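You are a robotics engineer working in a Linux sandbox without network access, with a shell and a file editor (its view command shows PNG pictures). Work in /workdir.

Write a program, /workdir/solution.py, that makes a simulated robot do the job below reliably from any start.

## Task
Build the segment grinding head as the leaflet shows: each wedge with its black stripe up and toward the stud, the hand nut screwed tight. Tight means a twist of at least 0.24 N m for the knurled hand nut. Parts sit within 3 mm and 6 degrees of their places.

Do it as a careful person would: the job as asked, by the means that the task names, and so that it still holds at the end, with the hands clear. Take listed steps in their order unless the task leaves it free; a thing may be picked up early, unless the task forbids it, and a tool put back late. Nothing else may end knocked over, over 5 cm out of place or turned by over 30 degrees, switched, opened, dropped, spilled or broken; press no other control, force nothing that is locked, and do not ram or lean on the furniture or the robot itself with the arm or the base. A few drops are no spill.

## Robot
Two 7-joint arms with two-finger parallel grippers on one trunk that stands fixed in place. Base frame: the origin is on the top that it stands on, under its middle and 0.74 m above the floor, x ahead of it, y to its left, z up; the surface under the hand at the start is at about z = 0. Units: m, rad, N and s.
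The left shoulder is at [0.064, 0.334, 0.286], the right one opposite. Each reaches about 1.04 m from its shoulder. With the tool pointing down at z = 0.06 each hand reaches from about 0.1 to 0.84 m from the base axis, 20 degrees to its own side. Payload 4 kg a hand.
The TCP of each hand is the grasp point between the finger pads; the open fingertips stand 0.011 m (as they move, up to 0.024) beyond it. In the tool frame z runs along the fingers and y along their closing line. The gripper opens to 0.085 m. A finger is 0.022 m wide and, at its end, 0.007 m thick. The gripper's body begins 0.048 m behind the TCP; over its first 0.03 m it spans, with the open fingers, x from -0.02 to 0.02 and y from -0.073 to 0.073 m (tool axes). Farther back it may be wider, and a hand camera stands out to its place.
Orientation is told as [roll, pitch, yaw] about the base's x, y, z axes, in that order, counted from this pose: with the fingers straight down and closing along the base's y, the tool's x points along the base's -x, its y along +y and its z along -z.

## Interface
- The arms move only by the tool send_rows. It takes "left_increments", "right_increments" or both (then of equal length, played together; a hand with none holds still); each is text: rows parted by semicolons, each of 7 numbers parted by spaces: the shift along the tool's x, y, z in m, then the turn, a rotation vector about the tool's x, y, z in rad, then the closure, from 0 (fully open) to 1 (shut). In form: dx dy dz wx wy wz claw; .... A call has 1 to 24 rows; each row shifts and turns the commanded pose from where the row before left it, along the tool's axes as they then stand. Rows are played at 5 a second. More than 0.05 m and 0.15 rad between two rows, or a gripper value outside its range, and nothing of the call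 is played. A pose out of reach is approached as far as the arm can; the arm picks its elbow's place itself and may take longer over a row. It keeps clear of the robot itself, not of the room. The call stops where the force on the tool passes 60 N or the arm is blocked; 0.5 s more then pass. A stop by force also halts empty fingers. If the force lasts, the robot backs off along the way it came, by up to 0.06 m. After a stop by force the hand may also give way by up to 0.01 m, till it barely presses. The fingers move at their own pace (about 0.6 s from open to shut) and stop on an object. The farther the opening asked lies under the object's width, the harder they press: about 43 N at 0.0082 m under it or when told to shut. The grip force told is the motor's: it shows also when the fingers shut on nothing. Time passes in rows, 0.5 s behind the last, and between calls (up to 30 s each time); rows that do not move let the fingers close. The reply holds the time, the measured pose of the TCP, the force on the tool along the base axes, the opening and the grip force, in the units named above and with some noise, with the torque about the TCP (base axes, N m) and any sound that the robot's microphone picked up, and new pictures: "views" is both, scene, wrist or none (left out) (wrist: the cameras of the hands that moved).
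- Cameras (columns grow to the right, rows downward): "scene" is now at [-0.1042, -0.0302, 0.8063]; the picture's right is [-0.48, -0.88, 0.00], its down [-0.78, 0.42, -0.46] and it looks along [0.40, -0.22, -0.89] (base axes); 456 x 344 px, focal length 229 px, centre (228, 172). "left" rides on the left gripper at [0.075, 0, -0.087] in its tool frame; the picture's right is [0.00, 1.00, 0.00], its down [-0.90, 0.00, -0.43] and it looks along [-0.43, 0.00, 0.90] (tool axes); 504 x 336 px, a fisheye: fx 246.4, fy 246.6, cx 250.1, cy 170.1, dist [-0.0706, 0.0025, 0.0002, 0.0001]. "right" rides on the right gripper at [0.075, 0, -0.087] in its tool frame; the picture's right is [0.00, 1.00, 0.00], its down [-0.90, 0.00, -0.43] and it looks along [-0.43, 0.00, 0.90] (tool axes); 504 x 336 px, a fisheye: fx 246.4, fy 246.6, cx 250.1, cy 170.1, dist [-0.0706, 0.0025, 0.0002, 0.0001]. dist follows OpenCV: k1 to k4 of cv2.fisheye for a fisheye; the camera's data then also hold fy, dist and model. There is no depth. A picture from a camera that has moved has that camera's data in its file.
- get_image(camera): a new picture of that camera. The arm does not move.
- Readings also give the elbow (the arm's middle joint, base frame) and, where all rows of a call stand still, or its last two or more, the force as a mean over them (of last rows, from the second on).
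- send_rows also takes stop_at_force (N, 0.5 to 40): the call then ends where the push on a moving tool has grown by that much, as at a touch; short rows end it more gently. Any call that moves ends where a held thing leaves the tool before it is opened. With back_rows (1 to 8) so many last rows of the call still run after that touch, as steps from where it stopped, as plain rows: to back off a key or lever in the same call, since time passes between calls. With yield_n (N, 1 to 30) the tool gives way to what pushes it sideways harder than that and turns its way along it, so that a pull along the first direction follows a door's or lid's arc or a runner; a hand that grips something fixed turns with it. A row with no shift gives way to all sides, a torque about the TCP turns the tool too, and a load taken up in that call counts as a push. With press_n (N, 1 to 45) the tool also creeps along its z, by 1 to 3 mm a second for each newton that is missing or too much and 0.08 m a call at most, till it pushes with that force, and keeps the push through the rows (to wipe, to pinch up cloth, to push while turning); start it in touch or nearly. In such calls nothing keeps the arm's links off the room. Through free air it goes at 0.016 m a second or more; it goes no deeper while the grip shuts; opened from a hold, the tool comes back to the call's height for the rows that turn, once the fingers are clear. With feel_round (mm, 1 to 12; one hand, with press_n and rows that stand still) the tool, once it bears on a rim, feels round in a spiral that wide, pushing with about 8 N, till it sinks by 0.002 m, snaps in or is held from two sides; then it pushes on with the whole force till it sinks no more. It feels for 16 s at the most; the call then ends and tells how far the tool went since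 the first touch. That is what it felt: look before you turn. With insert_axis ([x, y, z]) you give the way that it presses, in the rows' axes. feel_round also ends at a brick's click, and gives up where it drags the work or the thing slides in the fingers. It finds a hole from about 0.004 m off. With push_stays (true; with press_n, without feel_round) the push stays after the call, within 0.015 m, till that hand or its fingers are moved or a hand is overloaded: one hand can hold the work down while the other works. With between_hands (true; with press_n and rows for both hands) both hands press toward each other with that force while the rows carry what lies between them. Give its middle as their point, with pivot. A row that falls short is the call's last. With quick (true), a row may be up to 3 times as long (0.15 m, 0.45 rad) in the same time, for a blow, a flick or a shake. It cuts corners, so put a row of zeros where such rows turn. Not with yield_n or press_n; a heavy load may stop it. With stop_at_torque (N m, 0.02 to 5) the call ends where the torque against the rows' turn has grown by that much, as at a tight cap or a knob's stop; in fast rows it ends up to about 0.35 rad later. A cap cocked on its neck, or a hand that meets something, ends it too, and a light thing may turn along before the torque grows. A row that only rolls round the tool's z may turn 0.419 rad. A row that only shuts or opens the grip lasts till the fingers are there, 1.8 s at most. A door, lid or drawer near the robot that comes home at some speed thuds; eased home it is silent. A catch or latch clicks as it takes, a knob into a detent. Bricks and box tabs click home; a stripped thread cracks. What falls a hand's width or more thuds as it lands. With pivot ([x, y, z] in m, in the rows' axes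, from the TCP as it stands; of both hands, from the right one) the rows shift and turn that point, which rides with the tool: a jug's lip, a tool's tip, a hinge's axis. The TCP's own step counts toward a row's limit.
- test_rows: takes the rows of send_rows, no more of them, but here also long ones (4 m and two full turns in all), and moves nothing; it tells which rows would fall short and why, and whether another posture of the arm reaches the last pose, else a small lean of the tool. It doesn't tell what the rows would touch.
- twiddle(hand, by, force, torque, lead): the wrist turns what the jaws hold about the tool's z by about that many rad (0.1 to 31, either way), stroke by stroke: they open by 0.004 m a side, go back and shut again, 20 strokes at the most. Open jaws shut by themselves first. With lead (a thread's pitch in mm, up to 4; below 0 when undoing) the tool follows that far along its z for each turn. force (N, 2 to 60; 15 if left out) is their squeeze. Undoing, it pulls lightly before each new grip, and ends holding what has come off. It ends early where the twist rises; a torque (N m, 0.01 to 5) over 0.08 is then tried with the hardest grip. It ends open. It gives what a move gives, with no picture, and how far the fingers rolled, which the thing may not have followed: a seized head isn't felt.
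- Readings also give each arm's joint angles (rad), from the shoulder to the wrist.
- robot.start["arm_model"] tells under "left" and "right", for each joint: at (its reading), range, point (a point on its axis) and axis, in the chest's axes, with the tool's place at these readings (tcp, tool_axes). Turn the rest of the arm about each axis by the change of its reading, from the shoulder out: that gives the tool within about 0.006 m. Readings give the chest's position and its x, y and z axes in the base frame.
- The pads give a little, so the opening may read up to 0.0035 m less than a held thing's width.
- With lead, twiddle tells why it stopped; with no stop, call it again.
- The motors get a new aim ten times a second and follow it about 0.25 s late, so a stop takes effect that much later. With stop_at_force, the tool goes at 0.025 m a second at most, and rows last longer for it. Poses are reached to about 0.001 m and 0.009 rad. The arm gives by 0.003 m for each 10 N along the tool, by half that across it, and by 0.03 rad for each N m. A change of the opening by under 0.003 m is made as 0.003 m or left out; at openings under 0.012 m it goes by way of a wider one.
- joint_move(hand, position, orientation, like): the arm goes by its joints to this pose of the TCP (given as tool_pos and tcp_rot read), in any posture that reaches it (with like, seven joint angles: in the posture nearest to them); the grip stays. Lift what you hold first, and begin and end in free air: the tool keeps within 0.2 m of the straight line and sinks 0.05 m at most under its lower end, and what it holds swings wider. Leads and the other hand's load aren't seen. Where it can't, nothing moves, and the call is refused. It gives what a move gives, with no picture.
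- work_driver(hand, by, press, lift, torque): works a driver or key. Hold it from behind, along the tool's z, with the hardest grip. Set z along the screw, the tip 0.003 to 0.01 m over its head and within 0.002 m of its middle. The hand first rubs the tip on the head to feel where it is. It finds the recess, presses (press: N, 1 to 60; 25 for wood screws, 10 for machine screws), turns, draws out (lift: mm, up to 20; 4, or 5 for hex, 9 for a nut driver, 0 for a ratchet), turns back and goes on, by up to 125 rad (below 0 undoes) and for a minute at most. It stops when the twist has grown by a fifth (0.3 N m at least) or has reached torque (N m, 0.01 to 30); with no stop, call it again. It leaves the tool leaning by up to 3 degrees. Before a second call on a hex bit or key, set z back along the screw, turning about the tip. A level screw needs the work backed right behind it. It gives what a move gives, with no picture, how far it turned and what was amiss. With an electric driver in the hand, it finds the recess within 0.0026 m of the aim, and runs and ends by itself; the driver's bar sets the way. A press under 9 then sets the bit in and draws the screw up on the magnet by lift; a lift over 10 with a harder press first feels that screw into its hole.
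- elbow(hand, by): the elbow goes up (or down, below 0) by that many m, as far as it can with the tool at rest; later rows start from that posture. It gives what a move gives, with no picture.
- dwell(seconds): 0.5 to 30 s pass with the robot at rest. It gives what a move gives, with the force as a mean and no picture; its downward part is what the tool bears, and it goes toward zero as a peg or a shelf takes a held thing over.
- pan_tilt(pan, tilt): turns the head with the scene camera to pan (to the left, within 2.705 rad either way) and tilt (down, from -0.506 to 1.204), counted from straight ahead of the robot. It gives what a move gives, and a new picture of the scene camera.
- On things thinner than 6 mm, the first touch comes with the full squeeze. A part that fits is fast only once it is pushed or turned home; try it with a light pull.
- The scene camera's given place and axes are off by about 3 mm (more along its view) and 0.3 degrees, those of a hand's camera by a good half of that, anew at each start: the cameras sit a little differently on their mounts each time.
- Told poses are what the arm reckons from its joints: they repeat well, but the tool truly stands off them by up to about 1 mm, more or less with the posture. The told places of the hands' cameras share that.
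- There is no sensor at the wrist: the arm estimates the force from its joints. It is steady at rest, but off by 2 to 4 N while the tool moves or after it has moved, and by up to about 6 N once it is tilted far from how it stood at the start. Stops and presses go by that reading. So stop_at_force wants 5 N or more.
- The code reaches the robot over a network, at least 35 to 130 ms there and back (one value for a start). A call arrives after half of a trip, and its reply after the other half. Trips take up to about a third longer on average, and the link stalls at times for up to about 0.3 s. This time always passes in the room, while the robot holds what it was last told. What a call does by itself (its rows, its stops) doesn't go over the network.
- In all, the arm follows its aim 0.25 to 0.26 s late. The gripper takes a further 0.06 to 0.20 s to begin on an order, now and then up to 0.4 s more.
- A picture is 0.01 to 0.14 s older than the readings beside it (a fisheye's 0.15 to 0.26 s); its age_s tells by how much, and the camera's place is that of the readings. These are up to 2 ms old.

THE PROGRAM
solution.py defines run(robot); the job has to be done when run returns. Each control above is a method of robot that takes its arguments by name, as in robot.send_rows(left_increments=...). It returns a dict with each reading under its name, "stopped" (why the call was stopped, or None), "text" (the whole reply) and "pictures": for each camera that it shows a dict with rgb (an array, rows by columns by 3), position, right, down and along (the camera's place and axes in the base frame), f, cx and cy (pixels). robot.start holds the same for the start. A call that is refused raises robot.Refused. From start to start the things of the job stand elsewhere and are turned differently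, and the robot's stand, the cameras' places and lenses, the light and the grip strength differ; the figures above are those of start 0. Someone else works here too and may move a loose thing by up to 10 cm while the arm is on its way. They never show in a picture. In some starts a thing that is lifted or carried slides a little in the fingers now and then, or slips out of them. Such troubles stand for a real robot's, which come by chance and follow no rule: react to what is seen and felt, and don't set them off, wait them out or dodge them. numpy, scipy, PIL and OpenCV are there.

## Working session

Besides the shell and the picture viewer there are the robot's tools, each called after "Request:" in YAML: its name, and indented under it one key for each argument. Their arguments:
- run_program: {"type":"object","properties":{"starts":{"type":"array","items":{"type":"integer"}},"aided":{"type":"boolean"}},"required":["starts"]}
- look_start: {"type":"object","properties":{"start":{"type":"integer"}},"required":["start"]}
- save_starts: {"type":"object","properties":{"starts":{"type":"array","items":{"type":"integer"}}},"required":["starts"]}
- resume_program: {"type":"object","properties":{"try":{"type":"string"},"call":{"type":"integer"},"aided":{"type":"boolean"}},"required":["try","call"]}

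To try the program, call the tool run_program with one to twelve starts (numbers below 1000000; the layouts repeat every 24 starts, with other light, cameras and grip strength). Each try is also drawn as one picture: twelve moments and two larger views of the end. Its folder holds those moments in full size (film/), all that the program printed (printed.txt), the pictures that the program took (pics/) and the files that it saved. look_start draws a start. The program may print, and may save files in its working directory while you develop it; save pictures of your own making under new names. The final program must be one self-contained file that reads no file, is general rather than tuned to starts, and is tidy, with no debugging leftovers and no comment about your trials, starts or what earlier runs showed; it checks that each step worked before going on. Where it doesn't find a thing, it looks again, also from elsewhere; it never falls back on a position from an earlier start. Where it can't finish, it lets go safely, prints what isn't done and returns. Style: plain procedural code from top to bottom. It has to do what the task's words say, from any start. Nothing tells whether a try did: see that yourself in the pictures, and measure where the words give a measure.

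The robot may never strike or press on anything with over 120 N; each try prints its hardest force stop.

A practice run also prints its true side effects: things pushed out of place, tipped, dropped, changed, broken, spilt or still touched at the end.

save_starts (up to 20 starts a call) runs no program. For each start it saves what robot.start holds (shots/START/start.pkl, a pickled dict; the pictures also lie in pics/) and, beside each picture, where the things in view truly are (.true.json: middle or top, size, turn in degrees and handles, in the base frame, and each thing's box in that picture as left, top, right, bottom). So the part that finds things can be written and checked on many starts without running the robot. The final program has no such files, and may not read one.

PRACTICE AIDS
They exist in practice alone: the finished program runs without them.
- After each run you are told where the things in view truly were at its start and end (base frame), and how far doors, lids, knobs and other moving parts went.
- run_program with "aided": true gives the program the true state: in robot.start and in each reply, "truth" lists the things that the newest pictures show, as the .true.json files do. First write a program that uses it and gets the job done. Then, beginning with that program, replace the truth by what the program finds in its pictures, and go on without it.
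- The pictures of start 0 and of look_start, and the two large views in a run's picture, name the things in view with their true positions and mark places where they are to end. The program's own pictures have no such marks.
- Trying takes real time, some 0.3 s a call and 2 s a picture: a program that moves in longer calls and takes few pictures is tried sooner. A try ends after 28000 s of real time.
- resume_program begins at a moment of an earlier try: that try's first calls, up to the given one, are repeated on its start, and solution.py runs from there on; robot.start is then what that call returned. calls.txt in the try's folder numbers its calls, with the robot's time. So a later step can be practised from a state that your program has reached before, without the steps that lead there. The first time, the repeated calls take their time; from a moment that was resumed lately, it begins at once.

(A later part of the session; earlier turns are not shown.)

```bash
cd /workdir; cat src/c_see.py src/f_plan.py; cat dev.py tr.py lg.sh t21.py
```

```text
# ---------------------------------------------------------------- pictures

HALF_PIXEL = 0.6


def grey_of(rgb):
    """The colour that grey things have in a picture."""
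    pixels = rgb[::3, ::3].reshape(-1, 3).astype(float)
    pixels = pixels[(pixels.sum(1) > 180) & (pixels.max(1) < 245)]
    shares = pixels / pixels.mean(1, keepdims=True)
    grey = np.median(shares, 0)
    for _ in range(3):
        off = np.abs(shares - grey).sum(1)
        grey = np.median(shares[off <= np.quantile(off, 0.5)], 0)
    return grey


def pixel_rays(raw):
    rows, columns = np.indices(raw["rgb"].shape[:2])
    x, y = (columns + HALF_PIXEL - raw["cx"]) / raw["f"], (rows + HALF_PIXEL - raw["cy"]) / raw.get("fy", raw["f"])
    radius = np.hypot(x, y) + 1e-9
    angle = np.arctan(radius)
    if raw.get("model") == "fisheye":
        for _ in range(12):
            angle = radius / np.polyval([*raw["dist"][::-1], 1], angle ** 2)
    return np.stack([x / radius * np.sin(angle), y / radius * np.sin(angle), np.cos(angle)], -1)


def sort_colours(rgb):
    """Masks of the pixels that could show each material."""
    log = np.log(rgb + 4)
    red, yellow, light = log[..., 0] - log[..., 1], log[..., 1] - log[..., 2], log.mean(-1)
    usual = cv2.medianBlur(np.clip(rgb, 0, 255).astype(np.uint8), 61)
    brighter, lit = light - np.log(usual + 4.0).mean(-1), rgb.max(-1) > 22
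    plain = (np.abs(red) < 0.11) & (np.abs(yellow) < 0.22)
    cream = plain & (yellow > 0.9 * red) & (yellow + 0.15 * np.maximum(brighter, -0.1) > 0.06)
    return {"pink": lit & (red > 0.15) & (np.abs(yellow) < 0.5 * red),
            "wood": lit & (red > 0.11) & (yellow > 0.7 * red) & (yellow < 2.1 * red),
            "brass": lit & (yellow > 0.22) & (yellow > 2.0 * red) & (red > -0.12),
            "blue": lit & (red < -0.18) & (yellow < -0.1),
            "cream": ndimage.binary_fill_holes(ndimage.binary_opening(cream, np.ones((3, 3)))),
            "black": (np.abs(red) < 0.2) & (np.abs(yellow) < 0.22) & (brighter < -0.25),
            "grey": plain}


def develop(camera, raw):
    """A picture with its colours balanced and sorted, and with where the robot stood."""
    if camera not in CAMERAS:
        CAMERAS[camera] = {"greys": [], "mount": np.eye(4), "rays": pixel_rays(raw)}
    lens = CAMERAS[camera]
    if len(lens["greys"]) < 5:
        lens["greys"].append(grey_of(raw["rgb"]))
    rgb = (raw["rgb"] / np.median(lens["greys"], 0)).astype(np.float32)
    soft = cv2.GaussianBlur(rgb, (0, 0), 0.7)
    axes = np.stack([raw["right"], raw["down"], raw["along"]], 1)
    view = {"camera": camera, "told": pose(raw["position"], Rotation.from_matrix(axes).as_matrix()), "rgb": soft,
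            "colours": sort_colours(soft),
            "focal": np.array([raw["f"], raw.get("fy", raw["f"])]), "centre": np.array([raw["cx"], raw["cy"]]) - HALF_PIXEL,
            "dist": raw["dist"] if raw.get("model") == "fisheye" else None,
            "arms": [s for hand in HANDS for s in arm_solids(hand)[:2 if hand == camera else 4]],
            "clear": np.ones(soft.shape[:2], bool)}
    if camera in HANDS:
        view["tool"] = tool(camera)
        view["clear"] = (lens["rays"][..., 2] > 0.56) & ~finger_mask(view, width(camera))
    return view


def camera_pose(view):
    return view["told"] @ CAMERAS[view["camera"]]["mount"]


def project(view, points, camera=None):
    camera = camera_pose(view) if camera is None else camera
    local = (points - camera[:3, 3]) @ camera[:3, :3]
    radius = np.hypot(local[..., 0], local[..., 1]) + 1e-12
    angle = np.arctan2(radius, local[..., 2])
    if view["dist"] is None:
        out = np.tan(np.minimum(angle, 1.5))
    else:
        out = angle * np.polyval([*view["dist"][::-1], 1], np.minimum(angle, 1.5) ** 2)
    return view["centre"] + view["focal"] * local[..., :2] * (out / radius)[..., None]


def sample(image, pixels, smooth=cv2.INTER_LINEAR):
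    """An image's values at any array of pixel positions; zero outside it."""
    flat = pixels.reshape(-1, 2).astype(np.float32)
    padded = np.resize(flat, (-(-len(flat) // 1000), 1000, 2))
    values = cv2.remap(image.astype(np.float32, copy=False), padded, None, smooth)
    return values.reshape((-1,) + image.shape[2:])[:len(flat)].reshape(pixels.shape[:-1] + image.shape[2:])


def paint(mask, pixels, value=1):
    hull = cv2.convexHull(np.clip(pixels * 16, -1e5, 1e5).round().astype(np.int32))
    cv2.fillConvexPoly(mask, hull, value, cv2.LINE_8, 4)


def finger_mask(view, opening):
    """The pixels that a hand's own gripper covers."""
    mask = np.zeros(view["rgb"].shape[:2], np.uint8)
    side, tip = opening / 2, tip_length(opening)
    finger = [grid([-0.012, 0.012], [side - 0.0005, side + 0.009], [tip + 0.001, tip - 0.02, tip - 0.04]),
              np.vstack([grid([-0.015, 0.015], [side, side + 0.014], [tip - 0.005]) * [0.5, 1, 1],
                         grid([-0.015, 0.015], [side - 0.001, side + 0.016], [tip - 0.038])]),
              np.vstack([grid([-0.021, 0.021], [side - 0.001, side + 0.018], [tip - 0.04]),
                         grid([-0.021, 0.021], [side + 0.036], [tip - 0.047]),
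                         grid([-0.021, 0.021], [0.005, 0.04, 0.075], [-0.085])]),
              grid([-0.021, 0.021], [0, 0.015, 0.03], [-0.046, -0.09])]
    for corners in finger:
        for mirror in ([1, 1, 1], [1, -1, 1]):
            paint(mask, project(view, carry(view["tool"], corners * mirror)))
    return cv2.dilate(mask, np.ones((5, 5), np.uint8)) > 0


def free_range(origin, rays, solids):
    """How far each ray runs before it meets one of the solids."""
    ranges = np.full(rays.shape[:-1], 9.0)
    for solid in solids:
        centre, size = solid[0][:3, 3] - origin, norm(solid[1] + [solid[2], solid[2], 0])
        toward_it = rays @ centre > (np.sqrt(centre @ centre - size ** 2) if norm(centre) > size else -9)
        if toward_it.any():
            ranges[toward_it] = np.minimum(ranges[toward_it], ray_range(solid, origin, rays[toward_it]))
    return ranges


def unhidden(view, points, solids, slack=0.003):
    """Which points lie in the picture with none of the solids in front of them."""
    origin = camera_pose(view)[:3, 3]
    ranges = norm(points - origin)
    seen = sample(view["clear"], project(view, points)) > 0.99
    return seen & (free_range(origin, (points - origin) / ranges[..., None], solids) > ranges - slack)


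def snap(camera):
    """A new picture, taken with the arm at rest."""
    if camera in HANDS:
        rest(camera)
    return develop(camera, LINK["robot"].get_image(camera=camera)["pictures"][camera])


def view_poses(target, ranges):
    """Tool poses that show a point in the free part of the hand's picture, and their lines of sight."""
    leans = np.vstack([[0, 0, 0]] + [lean * turn(2, np.arange(8) * np.pi / 4)[:, 0] for lean in (0.22, 0.45, 0.75)])
    R = (spin(leans)[:, None] @ turn(2, np.arange(18) * np.pi / 9) @ DOWN).reshape(-1, 3, 3)
    sight = R @ [-np.sin(0.22), 0, np.cos(0.22)]
    poses = np.concatenate([pose(target - far * sight - R @ LENS, R) for far in ranges])
    return poses, np.tile(sight, (len(ranges), 1))


def look_at(hand, target, ranges, sight=-UP, side=None, gap=0.03, leave_out=(), limit=np.inf):
    """Takes a picture of a point, along about that line of sight. None if the hand can't."""
    take_turn(hand)
    ARMS[hand]["opening"] = OPEN
    poses, sights = view_poses(target, ranges)
    costs = 3 * np.arccos(np.clip(sights @ sight, -1, 1)) + np.repeat(0.3 * np.arange(len(ranges)), len(poses) // len(ranges))
    if side is not None:
        costs += 1.5 * np.arccos(np.clip(poses[:, :3, 0] @ side, -1, 1))
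    way = target - sights[:, None] * np.linspace(0.035, min(ranges), 14)[:, None]
    costs += 2.0 * (clearance(way, 0.0, obstacles(hand, leave_out)) < 0.008)
    return snap(hand) if go_to_best(hand, poses, costs, gap, limit) else None


def hands_for(point, hands=None):
    """The working hands, or the given ones; the one that gets to a point more easily first."""
    def awkward(hand):
        return abs(norm(point[:2] - ARMS[hand]["shoulder"][:2]) - 0.36) - 0.1 * (hand == LINK.get("busy"))
    return sorted(hands or WORLD["hands"], key=awkward)


# ---------------------------------------------------------------- planning a grasp

def pinches_of(kind):
    """The ways to pinch a part: closing line, width, points that the pads may cover (midway between them), cost."""
    X, Y = np.eye(3)[:2]
    if kind in ROUND:
        wide, low, high = {"pin": (0.01, -0.022, 0.022), "sleeve": (0.028, -0.0065, 0.0065),
                           "disc": (2 * BOSS, PLATE - 0.013, 0.013), "nut": (0.036, -0.004, 0.01)}[kind]
        pinches = [(axis, wide, grid([0], [0], np.linspace(low, high, 45)), 0) for axis in turn(2, np.arange(12) * np.pi / 12)[:, 0]]
        if kind in ("sleeve", "nut"):
            pinches.append((UP, KINDS[kind]["size"][2], np.vstack([ring(radius, 0) for radius in (0.007, 0.009, 0.011)]), 1))
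        return pinches
    x, y, z = (np.linspace(-half, half, int(half / 0.0008)) for half in KINDS[kind]["size"] / 2)
    if kind == "segment":
        return [(X, 0.018, grid([0], y, z), 0.6), (Y, 0.05, grid(x, [0], z), 0)]
    side = grid(x, [0], z)
    side = side[side[:, 0] > (0.02 - side[:, 2]) * np.tan(WEDGE_SLOPE) - WEDGE_HALF]
    slant = turn(1, -WEDGE_SLOPE / 2)
    return [(Y, 0.03, side, 0), (UP, 0.04, grid(x[x > -0.003], y, [0]), 1),
            (slant[:, 0], 0.0135, grid([0.0012], y, z) @ slant.T, 3)]


def grasps_of(kind):
    """Tool poses in the part's frame, with the width between the pads and a cost that tells how weak the hold is."""
    grasps = []
    for axis, wide, patch, cost in pinches_of(kind):
        first = np.cross(axis, UP) if abs(axis[2]) < 0.9 else np.array([1.0, 0, 0])
        for along in spin(axis * np.arange(24)[:, None] * np.pi / 12) @ (first / norm(first)):
            across, depth = np.cross(axis, along), patch @ along
            for bite in (0.0035, 0.0065, 0.009, 0.011, 0.0145, 0.018, 0.025):
                reached = patch[depth < depth.min() + bite]
                spare = np.ptp(reached @ across) / 2 - 0.012
                for aside in (0, spare, -spare)[:3 if spare > 0.006 else 1]:
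                    middle = reached.mean(0) @ across + aside
                    covered = reached[np.abs(reached @ across - middle) < 0.011]
                    weak = 0.005 / bite + 0.002 / (norm(covered.std(0)) + 1e-4) + 10 * abs(middle) + 30 * abs(aside)
                    if weak < 2.2 and bite < np.ptp(depth) + 0.012:
                        p = (patch[0] @ axis) * axis + middle * across + (depth.min() + bite - tip_length(wide)) * along
                        grasps += [(pose(p, np.stack([s * across, s * axis, along], 1)), wide, cost + weak) for s in (1, -1)]
    return [np.array(column) for column in zip(*grasps)]


def jaw_balls(wide):
    """The hand round a part of this width: a little open, and shut."""
    ajar = hand_balls(wide + SLACK) + [0, 0, tip_length(wide) - tip_length(wide + SLACK), 0]
    return ajar, hand_balls(wide)


def nearby(solids, point, reach):
    return [solid for solid in solids if distance(solid, point) < reach]


def appraise(hand, tools, widths, way, solids, own=(), least=0.0014):
    """The cost of coming to each tool pose from a way off (inf if it can't be done), and the posture to start in."""
    costs, postures = np.full(len(tools), np.inf), np.zeros((len(tools), 7))
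    steps = shifted(tools[:, None], way[..., None, :] * np.array([1, 0.5, 0, 0.12, 0.27, 0.75])[:, None])
    gaps = np.zeros(len(tools))
    for wide in np.unique(widths):
        some, (ajar, shut) = widths == wide, jaw_balls(wide)
        gaps[some] = np.minimum(hand_gap(tools[some], shut, solids), hand_gap(tools[some], ajar, [*solids, *own]))
        some &= gaps > least
        bulky = ajar + [0, 0, 0, 0.002] * (ajar[:, 3:] > 0.005)
        gaps[some] = np.minimum(gaps[some], hand_gap(steps[some], bulky, [*solids, *own]).min(-1))
    free = gaps > least
    if free.any():
        postures[free], strain = posture_for(hand, steps[free, :3], solids)
        tilt = np.arccos(np.clip(-tools[free, 2, 2], -1, 1))
        costs[free] = strain + 1.5 * tilt + 100 * np.clip(0.004 - gaps[free], 0, 1)
    return costs, postures


def approach_way(tools):
    """The way back from a grasp: upward, but square to the closing line."""
    way = UP - tools[..., :3, 1] * tools[..., 2:3, 1]
    return 0.07 * way / norm(way)[..., None]


def pick_options(hand, part, leave_out=()):
    """The grasps by which a hand can take a part: (grasp, width, cost, posture), the best first."""
    grasps, widths, costs = GRASPS[part["kind"]]
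    tools = part["pose"] @ grasps
    some = np.flatnonzero((tools[:, 2, 2] < -0.3) & (np.abs(tools[:, 2, 1]) < 0.5))
    solids = nearby(obstacles(hand, [part, *leave_out]), part["pose"][:3, 3], 0.6)
    strain, postures = appraise(hand, tools[some], widths[some], approach_way(tools[some]), solids, solids_of(part["kind"], part["pose"]))
    total = costs[some] + strain + 4 * np.abs(tools[some, 2, 1]) + 0.05 * effort(hand, tools[some], postures)
    order = np.argsort(total)[:np.isfinite(total).sum()]
    return grasps[some[order]], widths[some[order]], total[order], postures[order]


def lift_for(kind, seats):
    """The way up from a seat till the part is above everything on the bench."""
    return np.maximum(0.125 - lowest(kind, seats), 0.03)[..., None] * UP


def best_pairing(hand, part, grasps, widths, costs, seats, seat_costs):
    """Of all pairs of a grasp and a seat the cheapest that can be done: cost, grasp's index, seat, posture above it."""
    upright = -(seats[None, :, 2, :3] * grasps[:, None, :3, 2]).sum(-1)
    bounds = costs[:, None] + seat_costs + 1.5 * np.arccos(np.clip(upright, -1, 1))
    bounds[(upright < 0.3) | (np.abs((seats[None, :, 2, :3] * grasps[:, None, :3, 1]).sum(-1)) > 0.3)] = np.inf
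    order = np.argsort(bounds, None)[:np.isfinite(bounds).sum()]
    solids, best = obstacles(hand, [part]), (np.inf, None, None, None)
    least = -0.001 if ARMS[hand]["part"] is part else 0.0014
    for first in range(0, min(len(order), 18000), 300):
        i, j = np.unravel_index(order[first:first + 300], bounds.shape)
        if bounds[i[0], j[0]] > best[0] - 0.3:
            break
        tools = seats[j] @ grasps[i]
        strain, postures = appraise(hand, tools, widths[i], lift_for(part["kind"], seats[j]), solids, least=least)
        total = costs[i] + seat_costs[j] + strain + 0.05 * effort(hand, tools, postures)
        k = total.argmin()
        if total[k] < best[0]:
            best = (total[k], i[k], seats[j[k]], postures[k])
    return best


SLACK = 0.009
GRASPS = {kind: grasps_of(kind) for kind in ("pin", "sleeve", "wedge", "disc", "segment", "nut")}
"development wrapper: records pictures, readings and truth"
import sys,time,pickle,json,traceback; sys.path.insert(0,'/workdir')
import main as M
from main import *
np.set_printoptions(precision=4,suppress=True,linewidth=200)
REC={'views':[],'truth':[],'log':[]}
_dev=M.develop
def slim(r): return {k:v for k,v in r.items() if k not in('pictures','text','truth')}
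def develop_rec(camera,raw):
    v=_dev(camera,raw); v['index']=len(REC['views']); REC['views'].append((camera,raw,slim(LINK['now']))); return v
M.develop=develop_rec
class Spy:
    def __init__(s,r): s.r=r; s.start=r.start; s.Refused=r.Refused; s.calls=0; REC['start']=slim(r.start); REC['truth'].append(r.start.get('truth'))
    def __getattr__(s,n):
        f=getattr(s.r,n)
        def g(**k):
            s.calls+=1
            try: out=f(**k)
            except s.r.Refused as e: say('REFUSED',n,str(e)[:200]); raise
            if n=='get_image': REC['truth'].append(out.get('truth'))
            if n=='test_rows' and not out['text'].startswith('every row'): say('  test:',out['text'][:110])
            if n!='test_rows' and REC.get('loud') and (out.get('stopped') and 'as much as was asked' not in out['stopped'] or 'as far as the arm' in out['text']): say('  stop:',n,str(out.get('stopped'))[:150],'SHORT' if 'as far as' in out['text'] else '')
            if n=='joint_move' and REC.get('loud'): say('  jm',k['hand'])
            return out
        return g
def say(*a):
    with open('log.txt','a') as f: print('[%6.1f #%d]'%(LINK['now'].get('clock',0),getattr(LINK.get('robot'),'calls',0)),*a,file=f)
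def verdict():
    T={(t['name'],tuple(t['centre'])):t for ts in REC['truth'][-2:] for t in ts or []}.values(); out={}
    for t in T:
        for k in ORDER:
            if k in t['name']:
                P=WORLD['bench']@places_of(k); d=norm(P[:,:3,3]-t['centre']); i=d.argmin()
                dy=abs(np.degrees(wrap(np.radians(t['yaw']-yaw(P[i]))))) if k=='wedge' else 0
                out.setdefault(k,[]).append((d[i]*1000,max(min(t['tilt'],180-t['tilt']) if k!='wedge' else t['tilt'],dy)))
    print('VERDICT',{k:(len(v),round(float(max(a for a,b in v)),1),round(max(b for a,b in v))) for k,v in out.items()})
def yaw(T): return np.degrees(np.arctan2(T[1,0],T[0,0]))
def mm(T): return np.r_[T[:3,3]*1000,np.degrees(Rotation.from_matrix(T[:3,:3]).as_rotvec())].round(2)
def dump():
    REC.update(bench=WORLD.get('bench'),hands=WORLD.get('hands'),mounts={c:v['mount'] for c,v in CAMERAS.items()})
    pickle.dump(REC,open('rec.pkl','wb'))
def guarded(f):
    def run(robot):
        t=time.process_time()
        try: f(Spy(robot))
        except Exception: traceback.print_exc(file=sys.stdout)
        dump(); REC['truth'][-1] and 'bench' in WORLD and verdict(); say('cpu',round(time.process_time()-t,1),'pictures',len(REC['views']))
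    return run
def checkpoint(name):
    n=LINK['robot'].calls
    pickle.dump((n,ARMS,CAMERAS,WORLD,{k:(slim(v) if k=='now' else v) for k,v in LINK.items() if k!='robot'},REC['start']),open(f'/workdir/ck/{name}.pkl','wb')); say('checkpoint',name,'call',n)
def restore(robot,name):
    n,a,c,w,l,REC['start']=pickle.load(open(f'/workdir/ck/{name}.pkl','rb'))
    for s,v in ((ARMS,a),(CAMERAS,c),(WORLD,w),(LINK,l)): s.clear(); s.update(v)
    LINK['robot']=robot; robot.calls=n; REC['cameras']=c
def keep(v,tag,**k):
    REC.setdefault('kept',[]).append(dict(view={a:b for a,b in v.items() if a not in('colours','backdrop')},tag=tag,now=slim(LINK['now']),parts=[dict(p) for p in WORLD['parts']],bench=WORLD['bench'],**k))
def force(h): return np.array(LINK['now'][h+'_ft_force'])
def true_of(name):
    return [(t['centre'],t['yaw'],t['tilt']) for t in REC['truth'][-1] or [] if name in t['name']]
"logs what the program does, by wrapping its functions"
from dev import *
import dev
def wrap_fn(name,before=None,after=None):
    f=getattr(M,name)
    def g(*a,**k):
        b=before(*a,**k) if before else None
        r=f(*a,**k)
        if after: after(r,b,*a,**k)
        return r
    setattr(M,name,g)
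def loc(T): return (inverse(WORLD['bench'])@T)
def where(T):
    L=loc(T); return '%s up %s'%((L[:3,3]*1000).round(1),L[:3,2].round(2))
NAMES=dict(pin='drive pin',sleeve='nylon sleeve',wedge='brass wedge',disc='clamp disc',segment='grinding segment',nut='hand nut')
def truth_near(kind,T):
    c=[(norm(np.array(c)-T[:3,3]),c,y,t) for c,y,t in true_of(NAMES[kind])]
    if not c: return ''
    d,c,y,t=min(c,key=lambda x:x[0]); return 'TRUE off %s tilt %s (mine %.0f)'%(((np.array(c)-T[:3,3])*1000).round(1),t,np.degrees(np.arccos(min(1,abs(T[2,2])))))
FITS=[]
wrap_fn('fit_thing',None,lambda r,b,*a,**k:FITS.append(r[1]) or FITS.__delitem__(slice(0,-20)))
def a_choose(r,b,kind):
    if r is None: say('NO PLAN',kind,[where(p['pose']) for p in loose(kind)],len(missing(kind))); return
    T=r['part']['pose']@r['grasp']
    say('plan',r['part']['kind'],r['hand'],'PUSH' if 'push' in r else 'head' if r['to_head'] else 'TABLE','cost %.1f'%r['cost'],where(r['part']['pose']),'w %.0f tilt %.0f'%(r['wide']*1000,np.degrees(np.arccos(min(1,-T[2,2])))))
wrap_fn('choose',None,a_choose)
def a_confirm(r,b,part,view):
    keep(view,'pick',kind=part['kind'],T=part['pose'])
    say('  confirm' if r else '  NOT CONFIRMED','%.2f'%FITS[-1],((part['pose']-b)[:3,3]*1000).round(1),truth_near(part['kind'],part['pose']))
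wrap_fn('confirm',lambda part,view:part['pose'].copy(),a_confirm)
wrap_fn('take',None,lambda r,b,h,*a:ARMS[h]['part'] or say('  TAKE FAILED',width(h)))
wrap_fn('close_in',None,lambda r,b,h,*a:r or say('  CLOSE IN FAILED'))
wrap_fn('shove',lambda h,p,push:tool(h),lambda r,b,h,p,push:say('  SHOVED',(push*1000).round(),where(p['pose'])))
def a_grip(r,b,h,view):
    arm=ARMS[h]; T=view['tool']@arm['grip']; kind=arm['part']['kind']; keep(view,'slid' if r else 'held',kind=kind,T=T,T0=view['tool']@b,wide=arm['wide'],true=true_of(NAMES[kind]))
    d=arm['grip']@inverse(b)
    far=min([norm(np.array(c)-T[:3,3]) for c,y,t in true_of(NAMES[kind])] or [0])
    if r or far>.002 or REC.get('all'): say('  SLID' if r else '  grip',((arm['grip']-b)[:3,3]*1000).round(1),mm(d)[4],truth_near(kind,T))
wrap_fn('check_grip',lambda h,v:ARMS[h]['grip'].copy(),a_grip)
SEAT=[None]
def a_frame(r,b,h,view): SEAT[0]=r@SEAT[1]; REC.get('all') and say('  frame',mm(inverse(WORLD['bench'])@r)[:3])
wrap_fn('head_frame',None,a_frame)
def b_insert(h,seat): SEAT[:]=[seat,loc(seat)]
def a_insert(r,b,h,seat): r or say('  INSERT FAILED'); SEAT[0]=None
wrap_fn('insert',b_insert,a_insert)
def off_seat(h): return mm(inverse(SEAT[0])@tool(h)@ARMS[h]['grip'])[:3] if SEAT[0] is not None else ''
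wrap_fn('sink',lambda h,d:off_seat(h),lambda r,b,h,d:say('  sink',b,'->',off_seat(h)))
wrap_fn('feel_in',None,lambda r,b,h,*a:say('  FELT',off_seat(h),LINK['now']['stopped'][:70] if LINK['now']['stopped'] else None))
wrap_fn('forget',lambda part,point:sys._getframe(2).f_code.co_name,lambda r,b,part,point:say('  FORGET',part['kind'],'by',b,(loc(pose(point))[:3,3]*1000).round()))
def a_identify(r,b,kind,clues,seed):
    if WORLD['floor']==0:
        say('  identify',kind,len(clues),'%.2f'%r[1],*((where(r[0]),truth_near(kind,r[0])) if r[0] is not None else ()))
        if r[0] is not None:
            for v,_ in clues[:3]: keep(v,'identify',kind=kind,T=r[0])
wrap_fn('identify',None,a_identify)
wrap_fn('survey',lambda *a:say('survey'))
wrap_fn('take_stock',None,lambda r,b:say('stock',{k:(len(missing(k)),sum(not p['sure'] for p in parts_of(k))) for k in COUNTS if missing(k) or not all(p['sure'] for p in parts_of(k))},WORLD['hands']))
wrap_fn('set_down',lambda h:say('  set down'))
wrap_fn('drop_gently',lambda h:say('  DROP GENTLY'))
wrap_fn('travel',None,lambda r,b,h,*a:r or say('  travel failed',h))
wrap_fn('park',None,lambda r,b,h:r or say('  PARK FAILED',h))
def b_fit(kind):
    if REC.get('ck'): checkpoint('%s_%s'%(REC['ck'],kind))
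wrap_fn('fit_parts',b_fit)
def go_on(first):
    for kind in ORDER[ORDER.index(first):]:
        if not M.fit_parts(kind): print('Not done',kind); break
    M.park(LINK['busy'])
wrap_fn('screw',None,lambda r,b,h,by:say('  screw',round(by,1),r[0],r[1],'z %.1f w %.1f'%(tool(h)[2,3]*1000,width(h)*1000)))
wrap_fn('tighten',None,lambda r,b,*a:say('  tighten',r))
def a_sits(r,b,part,views):
    if not r or REC.get('all'): say('  sits' if r else '  DOES NOT SIT',part['kind'],part['place'],'%.2f'%FITS[-1],truth_near(part['kind'],part['pose']))
    if not r:
        for v in views[:3]: keep(v,'sits',kind=part['kind'],T=part['pose'])
wrap_fn('sits_right',None,a_sits)
wrap_fn('find_pins',None,lambda r,b,*a:WORLD['floor']==0 and say('  pins',[('%.2f'%s,where(T),truth_near('pin',T)) for T,s in r[:2]]))
wrap_fn('deliver',lambda h:ARMS[h]['part'],lambda r,b,h:b['place'] is None and say('  DELIVER FAILED','held' if ARMS[h]['part'] else 'lost'))
#!/bin/bash
# unusual events of runs
for r in "$@"; do for d in runs/$r*/; do echo "== $d"; grep -aE "stock|survey|FAILED|NOT|NO PLAN|SLID|FORGET|FELT|identify|pins|PUSH|TABLE|DROP|REFUSED|Error|Traceback|Not done|stop:|tighten F|SIT" $d/log.txt | grep -av "it sank and bears again, or is held from two sides; the comm\|stop: twiddle\|by examine\|FELT.* 1[01]\.[0-9 ]*\]\|stock {}" | sed 's/ stopped in row.*//; s/  */ /g; s/ #[0-9]*\]/]/; s/up \[-*0\. -*0\. 1\.\]//; s/TRUE off/T/; s/), (.*//' | tail -n +2 | awk '{k=$0; sub(/cost [0-9.]*/,"",k); sub(/ w [0-9]* tilt.*/,"",k)} !s[k]++' | cut -c1-${W:-110} | head -${N:-22}; done; done
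"replays a travel failure"
from t18 import *
run,clock,kind=sys.argv[1],float(sys.argv[2]),sys.argv[3]
R,V=load_run(run); ks=[k for k in R['kept'] if k['now']['clock']<=clock]; k=ks[-1]; nxt=[x for x in R['kept'] if x['now']['clock']>clock][0]
WORLD.update(parts=nxt['parts'],bench=k['bench']); LINK['now']=k['now']; h=k['view']['camera']; LINK['busy']=h
for x in HANDS: ARMS[x]['aim']=tool(x)
for p in WORLD['parts']: p['tried']=[]
plan=choose(kind); h=plan['hand']; T=plan['part']['pose']@plan['grasp']; T=shifted(T,approach_way(T)); q=plan['posture']; ARMS[h]['opening']=plan['wide']+SLACK
print(h,LINK['busy'],plan['cost'],'now',joints(h),'goal',q,polar(h,tool(h)),polar(h,T),sep='\n')
S=obstacles(h); print('gaps',hand_gap(T,load_balls(h),S),arm_gap(h,q,S),hand_gap(tool(h),load_balls(h),S),arm_gap(h,joints(h),S), [round(float(arm_gap(h,q,[s])),3) for s in S if arm_gap(h,q,[s])<.03],[round(float(hand_gap(T,load_balls(h),[s])),3) for s in S if hand_gap(T,load_balls(h),[s])<.03])
print('arcs',len(list(arcs(h,T,q))))
M.swing_joints=lambda h,T,q:print('swing',q) or True
print(joint_way(h,T,q))
now=joints(h); a,b=polar(h,ARMS[h]['aim']),polar(h,T); wound=winding(h,q)-winding(h,now); b[5]=a[5]+wound+wrap(b[5]-a[5]-wound)
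share=np.linspace(0,1,41)[:,None]; swivel=swivel_of(h,now)+share[:,0]*(swivel_of(h,q)-swivel_of(h,now)); balls=load_balls(h)
for out,up in grid([0,.07],[0,.04,.09,.16,.25]):
    values=a+share*(b-a)+np.sin(np.pi*share)**.7*[0,out,up,0,0,0]; P=from_polar(h,values); A=backward(h,P,swivel); g=hand_gap(P,balls,S); ga=arm_gap(h,A,S)
    i=g.argmin(); print(out,up,'bend %.2f'%A[3:-3,3].max(),'hand %.3f at %d'%(g.min(),i),int(np.argmin([hand_gap(P[i],balls,[s]) for s in S])),len(S),'arm %.3f'%ga.min())
print(polar(other(h),tool(other(h))))
```

```bash
cd /workdir; cat src/e_find.py; ls runs | tail -20
```

```text
# ---------------------------------------------------------------- finding the parts

def range_image(view, solids):
    camera = camera_pose(view)
    rays = CAMERAS[view["camera"]]["rays"][1::3, 1::3] @ camera[:3, :3].T
    ranges = cv2.resize(free_range(camera[:3, 3], rays, solids), view["clear"].shape[::-1], interpolation=cv2.INTER_NEAREST)
    return cv2.erode(ranges, np.ones((3, 3)))


def clues_for(kind, views, leave_out=()):
    """Per view and pixel: how surely it shows a new thing of this kind, whether it tells anything, and the free range."""
    colour, clues = KINDS[kind]["colour"], []
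    alike = [part for part in WORLD["parts"] if part["pose"] is not None and KINDS[part["kind"]]["colour"] == colour]
    solids = head_solids() + part_solids([*leave_out, *alike])
    for view in views:
        ranges = range_image(view, solids + [box(pose([0, 0, -0.51]), [4, 4, 1])])
        if "backdrop" not in view:
            view["backdrop"] = range_image(view, backdrop_solids() + trunk_solids() + view["arms"])
        tells = (view["clear"] & (ranges < view["backdrop"])).astype(np.uint8)
        for part in alike:
            if not any(part is p for p in leave_out):
                paint(tells, project(view, carry(part["pose"], KINDS[part["kind"]]["corners"] * 1.04)), 0)
        shows = cv2.GaussianBlur(view["colours"][colour].astype(np.float32), (0, 0), 0.8)
        clues.append((view, np.dstack([shows * tells, tells, ranges]).astype(np.float32)))
    return clues


def votes(clues, points):
    """In how many views each point shows the colour, and in how many it could."""
    counts = np.zeros(points.shape[:-1] + (2,))
    for view, clue in clues:
        values = sample(clue, project(view, points))
        counts += values[..., :2] * (norm(points - camera_pose(view)[:3, 3]) < values[..., 2] + 0.002)[..., None]
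    return counts[..., 0], counts[..., 1]


def filling(kind, clues, poses):
    """How well things at these poses stay within the coloured pixels (0 to 1)."""
    skin = KINDS[kind]["skin"]
    hits, chances = votes(clues, carry(poses, skin * (1 - 0.003 / KINDS[kind]["size"])))
    return ((hits + 0.25) / (chances + 0.4)).mean(-1)


def lowest(kind, poses):
    return carry(poses, KINDS[kind]["corners"])[..., 2].min(-1)


def guess_poses(kind, clues, seed):
    """Poses of a thing round a seed point that fill the colour well: one for each way to rest, and some leaning ones."""
    random, rests, reach = np.random.default_rng(0), KINDS[kind]["rests"], KINDS[kind]["size"].max() / 2
    leans = np.arange(len(rests) + 2 * (KINDS[kind]["colour"] != "wood")) >= len(rests)
    count = (len(leans), 360)
    R = np.concatenate([np.repeat(rests[:, None], count[1], 1), spin(random.normal(0, 2, (leans.sum(), count[1], 3)))])
    poses = pose(seed + random.uniform(-0.8, 0.8, count + (3,)) * reach, turn(2, random.uniform(0, 2 * np.pi, count)) @ R)
    poses[:, ::2, 2, 3] -= lowest(kind, poses[:, ::2])
    for scale in (0.3, 0.2, 0.14, 0.09, 0.06, 0.035, 0.02, 0):
        poses[..., 2, 3] -= np.minimum(lowest(kind, poses), 0)
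        scores = filling(kind, clues, poses)
        best = np.take_along_axis(poses, np.argsort(-scores)[:, :8, None, None], 1)
        noise = random.normal(0, scale, (len(leans), 128, 6)) * (np.arange(128) >= 8)[:, None]
        noise[~leans, :, 3:5] = 0
        poses = np.tile(best, (1, 16, 1, 1))
        poses = pose(poses[..., :3, 3] + noise[..., :3] * reach * [0.7, 0.7, 0.35], spin(1.5 * noise[..., 3:]) @ poses[..., :3, :3])
    scores, kept = scores.max(1), []
    for i in np.argsort(-scores - 0.02 * ~leans):
        skin = carry(poses[i, 0], KINDS[kind]["skin"])
        unlike = all(np.min([distance(solid, skin) for solid in solids_of(kind, T)], 0).max() > 0.003 for T in kept)
        if unlike and scores[i] > max(scores.max() - 0.08, 0.5):
            kept.append(poses[i, 0])
    return kept


def rested(kind, T):
    """The pose T, set level and down on the table where it nearly is so, and the spreads that then remain."""
    downs = KINDS[kind]["rests"][:, 2] @ T[:3, :3].T
    if kind in ROUND:
        flat = T[:3, 2] * UP @ UP * T[:3, 2] - UP
        downs = np.array([T[:3, 2] * np.sign(T[2, 2]), -flat / (norm(flat) + 1e-9)])
    up = downs[np.abs(downs[:, 2]).argmax() if kind == "segment" else downs[:, 2].argmax()]
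    if abs(up[2]) < np.cos(0.12):
        return T, np.array([0.004, 0.004, 0.004, 0.2, 0.2, 0.2])
    T = pose(T[:3, 3], spin(-lean_of(up * np.sign(up[2]))) @ T[:3, :3])
    if lowest(kind, T) > 0.004:
        return T, np.array([0.004, 0.004, 0.004, 0.004, 0.004, 0.2])
    return shifted(T, -lowest(kind, T) * UP), np.array([0.004, 0.004, 1e-4, 0.001, 0.001, 0.2])


def stripe_contrast(views, T, solids):
    """How much darker than the rest of a wedge's top its stripe's place looks (-1 to 1); 0 if it isn't seen."""
    points = carry(T, grid([-0.0048, 0.0035], [-0.009, -0.003, 0.003, 0.009], [0.02]))
    contrasts = [0.0]
    for view in views:
        sight = camera_pose(view)[:3, 3] - points[0]
        if sight @ T[:3, 2] > 0.3 * norm(sight):
            stripe, plain = np.log(sample(view["rgb"][..., 0], project(view, points)) + 4).reshape(2, 4)
            contrasts += list((plain - stripe)[unhidden(view, points, solids + view["arms"]).reshape(2, 4).all(0)])
    return np.clip(2 * np.mean(contrasts), -1, 1)


def own_solids(kind, T):
    """What of a stepped part can hide its own edges."""
    return [(place, half - [0, 0, 0.001], radius - 0.001) for place, half, radius in solids_of(kind, T) if kind in ("disc", "nut")]


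def fit_thing(kind, views, T, prior, reaches, solids):
    T, met = fit_shape(views, KINDS[kind]["edges"], T, prior, reaches, solids + own_solids(kind, T))
    return T, met * (0.8 + 0.2 * stripe_contrast(views, T, solids) if kind == "wedge" else 1)


def settle(kind, views, T, solids):
    """Fits a thing's edges, starting at T and at its twins. Gives the best pose and how well it fits."""
    starts = [rested(kind, T @ twin) for twin in KINDS[kind]["twins"]]
    fits = [fit_thing(kind, views, start, near(start, spread), [3, 2], solids) for start, spread in starts]
    start, spread = rested(kind, max(fits, key=lambda fit: fit[1])[0])
    T, met = fit_thing(kind, views, start, near(start, spread), [2, 1.5, 1.5], solids)
    return T, met * (0.93 if spread[3] > 0.1 else 1)


def refuted(point):
    """Whether a close look has shown that there is no part at this point."""
    return any(norm(point - mirage) < 0.008 for mirage in WORLD["mirages"])


def best_clues(clues, point, count):
    """The clues of the nearest views that show a point."""
    costs = [norm(camera_pose(view)[:3, 3] - point) + 1 - votes([(view, clue)], point + block([0.02] * 3))[1].mean() for view, clue in clues]
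    return [clues[i] for i in np.argsort(costs)[:count] if costs[i] < 1.3]


def identify(kind, clues, seed):
    """The pose of the thing at a seed point, and how credible it is."""
    clues = best_clues(clues, seed, 6)
    views, solids = [view for view, _ in clues], trunk_solids() + bench_solids() + part_solids()
    massive = trunk_solids() + backdrop_solids() + part_solids() + [cylinder(WORLD["bench"], HEAD_RADIUS, 2 * POCKET_FLOOR)]
    best = (None, 0.0)
    for guess in guess_poses(kind, clues, seed) if len(clues) > 1 else []:
        T, met = settle(kind, views, guess, solids)
        score = met * filling(kind, clues, T)
        if score > best[1] and not refuted(T[:3, 3]) and clearance(carry(T, KINDS[kind]["skin"] * 0.5), 0.0, massive) > -0.009:
            best = (T, score)
    return best


def spot(kind, views, low, high):
    """Gives poses to the missing things of a kind that the views show between two corners on the bench."""
    if kind == "pin":
        return spot_pins(views, low, high)
    cell = 0.005 if KINDS[kind]["size"].min() < 0.02 and KINDS[kind]["size"].max() < 0.05 else 0.008
    axes = [np.arange(a, b, cell) for a, b in zip(low, high)] + [np.arange(0.006, 0.095, 0.01)]
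    points = carry(WORLD["bench"], grid(*axes)).reshape(*map(len, axes), 3)
    likely = np.ones(points.shape[:-1])
    blur = np.sort(KINDS[kind]["size"])[1] / 4 / cell
    for part in missing(kind):
        clues, open_cells = clues_for(kind, views), likely > 0.45
        hits, chances = votes(clues, points[open_cells])
        likely[open_cells], likely[~open_cells] = hits / (chances + 0.8), 0
        merit, found = ndimage.gaussian_filter(likely * (likely > 0.45), [blur, blur, 0.4]), []
        while len(found) < 8 and merit.max() > 0.15 and not any(score > 0.55 for _, score in found):
            seed = points[np.unravel_index(merit.argmax(), merit.shape)]
            merit[norm(points - seed) < 0.012 + KINDS[kind]["size"].max() / 3] = 0
            found.append(identify(kind, clues, seed))
        T, score = max(found + [(None, 0.0)], key=lambda fit: fit[1])
        if score < 0.3:
            return
        part.update(pose=T, sure=score > 0.4 and abs(lowest(kind, T)) < 1e-4 and rested(kind, T)[1][3] < 0.1, examined=False)


def edge_field(views, frame, half, height, solids):
    """The edges on a level plane that the views agree on, per millimetre, as complex numbers of twice their angle."""
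    x, y = (np.arange(-round(h / 0.001), round(h / 0.001) + 1) * 0.001 for h in half)
    coarse = carry(frame, grid(x[::4], y[::4], [height]))
    total, weight = np.zeros((len(x), len(y)), np.complex64), 0
    for view in views:
        seen = unhidden(view, coarse, solids + view["arms"]) * np.clip(0.38 / norm(coarse - camera_pose(view)[:3, 3]), 0, 1) ** 4
        if seen.max() > 0.3:
            seen = cv2.resize(seen.reshape(len(x[::4]), -1), (len(y), len(x)))
            log = top_map(view, np.log(view["rgb"] + 20), frame, half, 0.001, height)
            slope = cv2.Sobel(log, cv2.CV_32F, 0, 1) + 1j * cv2.Sobel(log, cv2.CV_32F, 1, 0)
            total += seen * (slope ** 2).mean(-1) / ((np.abs(slope) ** 2).mean(-1) + 0.15 ** 2)
            weight = weight + seen
    return total / np.maximum(weight, 2.5)


def outline_match(field, sides):
    """How well each place of an edge field shows all the sides (points, normal) of an outline."""
    (rows, columns), padded, score = field.shape, np.pad(field, 25), 1
    for points, normal in sides:
        across = (padded * complex(normal[0], -normal[1]) ** 2).real
        met = sum(across[i:i + rows, j:j + columns] for i, j in np.round(points[:, :2] / 0.001).astype(int) + 25)
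        score = score * np.clip(met / len(points), 0.05, 1)
    return score ** (1 / len(sides))


def guess_pins(views, low, high, solids):
    """Pins mirror what is round them. Standing ones are told by their round end, lying ones by their outline."""
    frame, half = WORLD["bench"] @ pose([*(np.add(low, high) / 2), 0]), np.subtract(high, low) / 2
    arc = grid([0.0046], [-0.001, 0, 0.001], [0])
    standing = [(np.eye(3), [(arc @ R.T, R[:, 0]) for R in turn(2, np.arange(8) * np.pi / 4)])]
    bar = [(grid(np.linspace(-0.02, 0.02, 15), [side * 0.005], [0]), 1) for side in (1, -1)]
    bar += [(grid([side * 0.0222], np.linspace(-0.003, 0.003, 5), [0]), 0) for side in (1, -1)]
    lying = [(R @ turn(1, np.pi / 2), [(points @ R.T, R[:, axis]) for points, axis in bar]) for R in turn(2, np.arange(36) * np.pi / 36)]
    guesses = []
    for ground, holes in ((0, []), (0.018, [0.006]), (HEAD_TOP, [PIN_TOP - 0.045, POCKET_FLOOR])):
        for middle, height, ways in [(ground + 0.005, 0, lying)] + [(foot + 0.0225, 0.0225, standing) for foot in [ground, *holes]]:
            field = edge_field(views, frame, half, middle + height, solids)
            scores = np.array([outline_match(field, sides) for _, sides in ways])
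            best = scores.max(0)
            for cell in np.argwhere((best == ndimage.maximum_filter(best, 15)) & (best > 0.25)):
                T = frame @ pose([*((cell - np.array(best.shape) // 2) * 0.001), middle], ways[scores[:, cell[0], cell[1]].argmax()][0])
                drop = free_range(T[:3, 3] * [1, 1, 0] + UP, -UP[None], solids)[0]
                if abs(1 - min(drop, 1) - ground) < 0.004:
                    guesses.append((best[tuple(cell)], T))
    return sorted(guesses, key=lambda guess: -guess[0])


def find_pins(views, low, high):
    """The poses of pins between two corners on the bench, and how credible each is; the best first."""
    solids, found = trunk_solids() + bench_solids() + part_solids(), []
    for score, T in guess_pins(views, low, high, solids)[:40]:
        some = sorted(views, key=lambda view: difference(view["told"], T)[0])[:6]
        points = carry(T, grid([0], [0], [0.0225] if T[2, 2] > 0.9 else np.linspace(-0.018, 0.018, 7)))
        grey = np.concatenate([sample(view["colours"]["grey"], project(view, points))[unhidden(view, points, solids)] for view in some])
        if grey.sum() > 0.6 * len(grey) and not refuted(T[:3, 3]):
            T, met = fit_thing("pin", some, T, near(T, [0.002, 0.002, 3e-4, 0.01, 0.01, 0.1]), [2, 1.5, 1.5], solids)
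            found.append((T, score * met))
    return sorted(found, key=lambda fit: -fit[1])


def spot_pins(views, low, high):
    for T, score in find_pins(views, low, high) if missing("pin") else []:
        if missing("pin") and score > 0.15 and clearance(carry(T, KINDS["pin"]["skin"]), 0.0, solids_for(loose("pin"))) > 0:
            missing("pin")[0].update(pose=T, sure=score > 0.35, examined=False)


def survey(rows=(-0.17, 0.11), columns=(-0.36, -0.18, 0.0, 0.2, 0.4)):
    """Pictures the bench from above."""
    points = carry(WORLD["bench"], [[x, y, 0.02] for k, y in enumerate(columns) for x in rows[::1 - 2 * (k % 2)]])
    views = []
    for point in points[::-1] if LINK["busy"] == "left" else points:
        for hand in hands_for(point):
            view = look_at(hand, point, [0.33, 0.38, 0.44], limit=4)
            if view is not None:
                views.append(view)
                break
    return views


def look_round(point, ranges, count=3, leave_out=()):
    """Pictures of a point from several sides."""
    views = []
    for hand in hands_for(point):
        for R in turn(2, polar(hand, pose(point))[0] + np.pi / 2 + 2 * np.pi * np.arange(count) / count):
            view = look_at(hand, point, ranges, R @ [np.sin(0.4), 0, -np.cos(0.4)], leave_out=leave_out, limit=4.5)
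            if view is not None and all(difference(view["told"], known["told"])[0] > 0.03 for known in views):
                views.append(view)
        if len(views) > 1:
            break
    return views


# ---------------------------------------------------------------- keeping track of the parts

COUNTS = {"wedge rack": 1, "segment rack": 1, "disc": 1, "segment": 6, "wedge": 6, "sleeve": 1, "nut": 1, "pin": 2}


def parts_of(kind):
    return [part for part in WORLD["parts"] if part["kind"] == kind]


def missing(kind):
    return [part for part in parts_of(kind) if part["pose"] is None]


def loose(kind):
    return [part for part in parts_of(kind) if part["pose"] is not None and part["place"] is None]


def bench_point(point):
    return carry(inverse(WORLD["bench"]), point[None])[0, :2]


def spot_all(views):
    for kind in list(COUNTS)[:-1]:
        spot(kind, views, [-0.34, 0.1 if kind == "segment rack" else -0.48], [0.3, -0.1 if kind == "wedge rack" else 0.48])
    for rack in loose("wedge rack"):
        middle = bench_point(rack["pose"][:3, 3])
        spot("pin", views, middle - [0.15, 0.09], middle + [0.15, 0.09])


def take_stock():
    """Finds the racks and all parts. The pins are first looked for on the wedges' rack."""
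    WORLD["parts"] = [{"kind": kind, "pose": None, "place": None, "last": None, "sure": True, "examined": False, "tried": []}
                      for kind, count in COUNTS.items() for _ in range(count)]
    views = WORLD.pop("views") + survey()
    spot_all(views)
    if any(missing(kind) for kind in COUNTS):
        spot_all(views + survey((-0.27, -0.05, 0.16), (-0.42, -0.27, -0.09, 0.1, 0.3)))
    WORLD["floor"] = 0


def search(kind, everywhere):
    """Looks for the missing parts of a kind round where they were last, and then, if asked, everywhere."""
    views = []
    for part in missing(kind):
        if part["pose"] is None and part["last"] is not None:
            point, part["last"] = part["last"], None
            views += look_round(point + 0.02 * UP, [0.26, 0.31, 0.38])
            spot(kind, views, bench_point(point) - 0.2, bench_point(point) + 0.2)
    for plan in ((), ((-0.32, -0.07, 0.18), (-0.55, -0.3, -0.09, 0.1, 0.3, 0.5))):
        if everywhere and missing(kind):
            views += survey(*plan)
            spot(kind, views, [-0.55, -0.75], [0.4, 0.7])


def examine(part):
    """Looks at a part closely from three sides and finds its pose anew."""
    kind, point = part["kind"], part["pose"][:3, 3]
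    views = look_round(point, [0.17, 0.21, 0.26, 0.32], leave_out=[part])
    forget(part, point)
    if kind == "pin":
        T, score = [*find_pins(views, bench_point(point) - 0.04, bench_point(point) + 0.04), (None, 0)][0]
    else:
        T, score = identify(kind, clues_for(kind, views), point)
    if score > (0.19 if kind == "pin" else 0.25):
        part.update(pose=T, sure=True, examined=True)
    else:
        WORLD["mirages"].append(point)


def colour_share(view, kind, poses, solids=()):
    """For poses of a part: the share of its skin that the picture can show, and of that the share in its colour."""
    points = carry(poses, KINDS[kind]["skin"] * (1 - 0.004 / KINDS[kind]["size"]))
    seen = unhidden(view, points, solids)
    shows = sample(view["colours"][KINDS[kind]["colour"]], project(view, points))
    return seen.mean(-1), ((shows * seen).sum(-1) + 0.5) / (seen.sum(-1) + 1)


def review(view):
    """Doubts the loose parts that a picture should show but doesn't."""
    for part in loose("wedge") + loose("segment") + loose("disc"):
        solids = trunk_solids() + bench_solids() + part_solids([part]) + view["arms"]
        seen, coloured = colour_share(view, part["kind"], part["pose"], solids)
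        if seen > 0.8 and coloured < 0.2 and difference(part["pose"], view["told"])[0] < 0.3:
            forget(part, part["pose"][:3, 3])


def confirm(part, view):
    """Refits a loose part in a close picture. Tells whether it lies where it was thought to."""
    kind, solids = part["kind"], trunk_solids() + bench_solids() + part_solids([part])
    start, spread = rested(kind, part["pose"])
    T, met = fit_thing(kind, [view], start, near(start, np.minimum(spread, [0.002, 0.002, 1e-4, 0.01, 0.01, 0.05])), [3, 2, 1.5], solids)
    if kind not in ("pin", "nut"):
        met *= colour_share(view, kind, T, solids)[1]
    off, turned = difference(T, start)
    if met < (0.12 if part["examined"] else 0.25) or off > 0.004 or turned > 0.15:
        return False
    if kind == "wedge" and stripe_contrast([view], T, solids) < -0.1:
        return False
    part["pose"] = T
    return True
015_start10
015_start15
015_start7
015_start8
016_start10
016_start15
016_start7
016_start8
017_start0
017_start8
018_start10
018_start17
018_start18
018_start4
019_start25
019_start26
019_start27
019_start29
019_start30
019_start31
```

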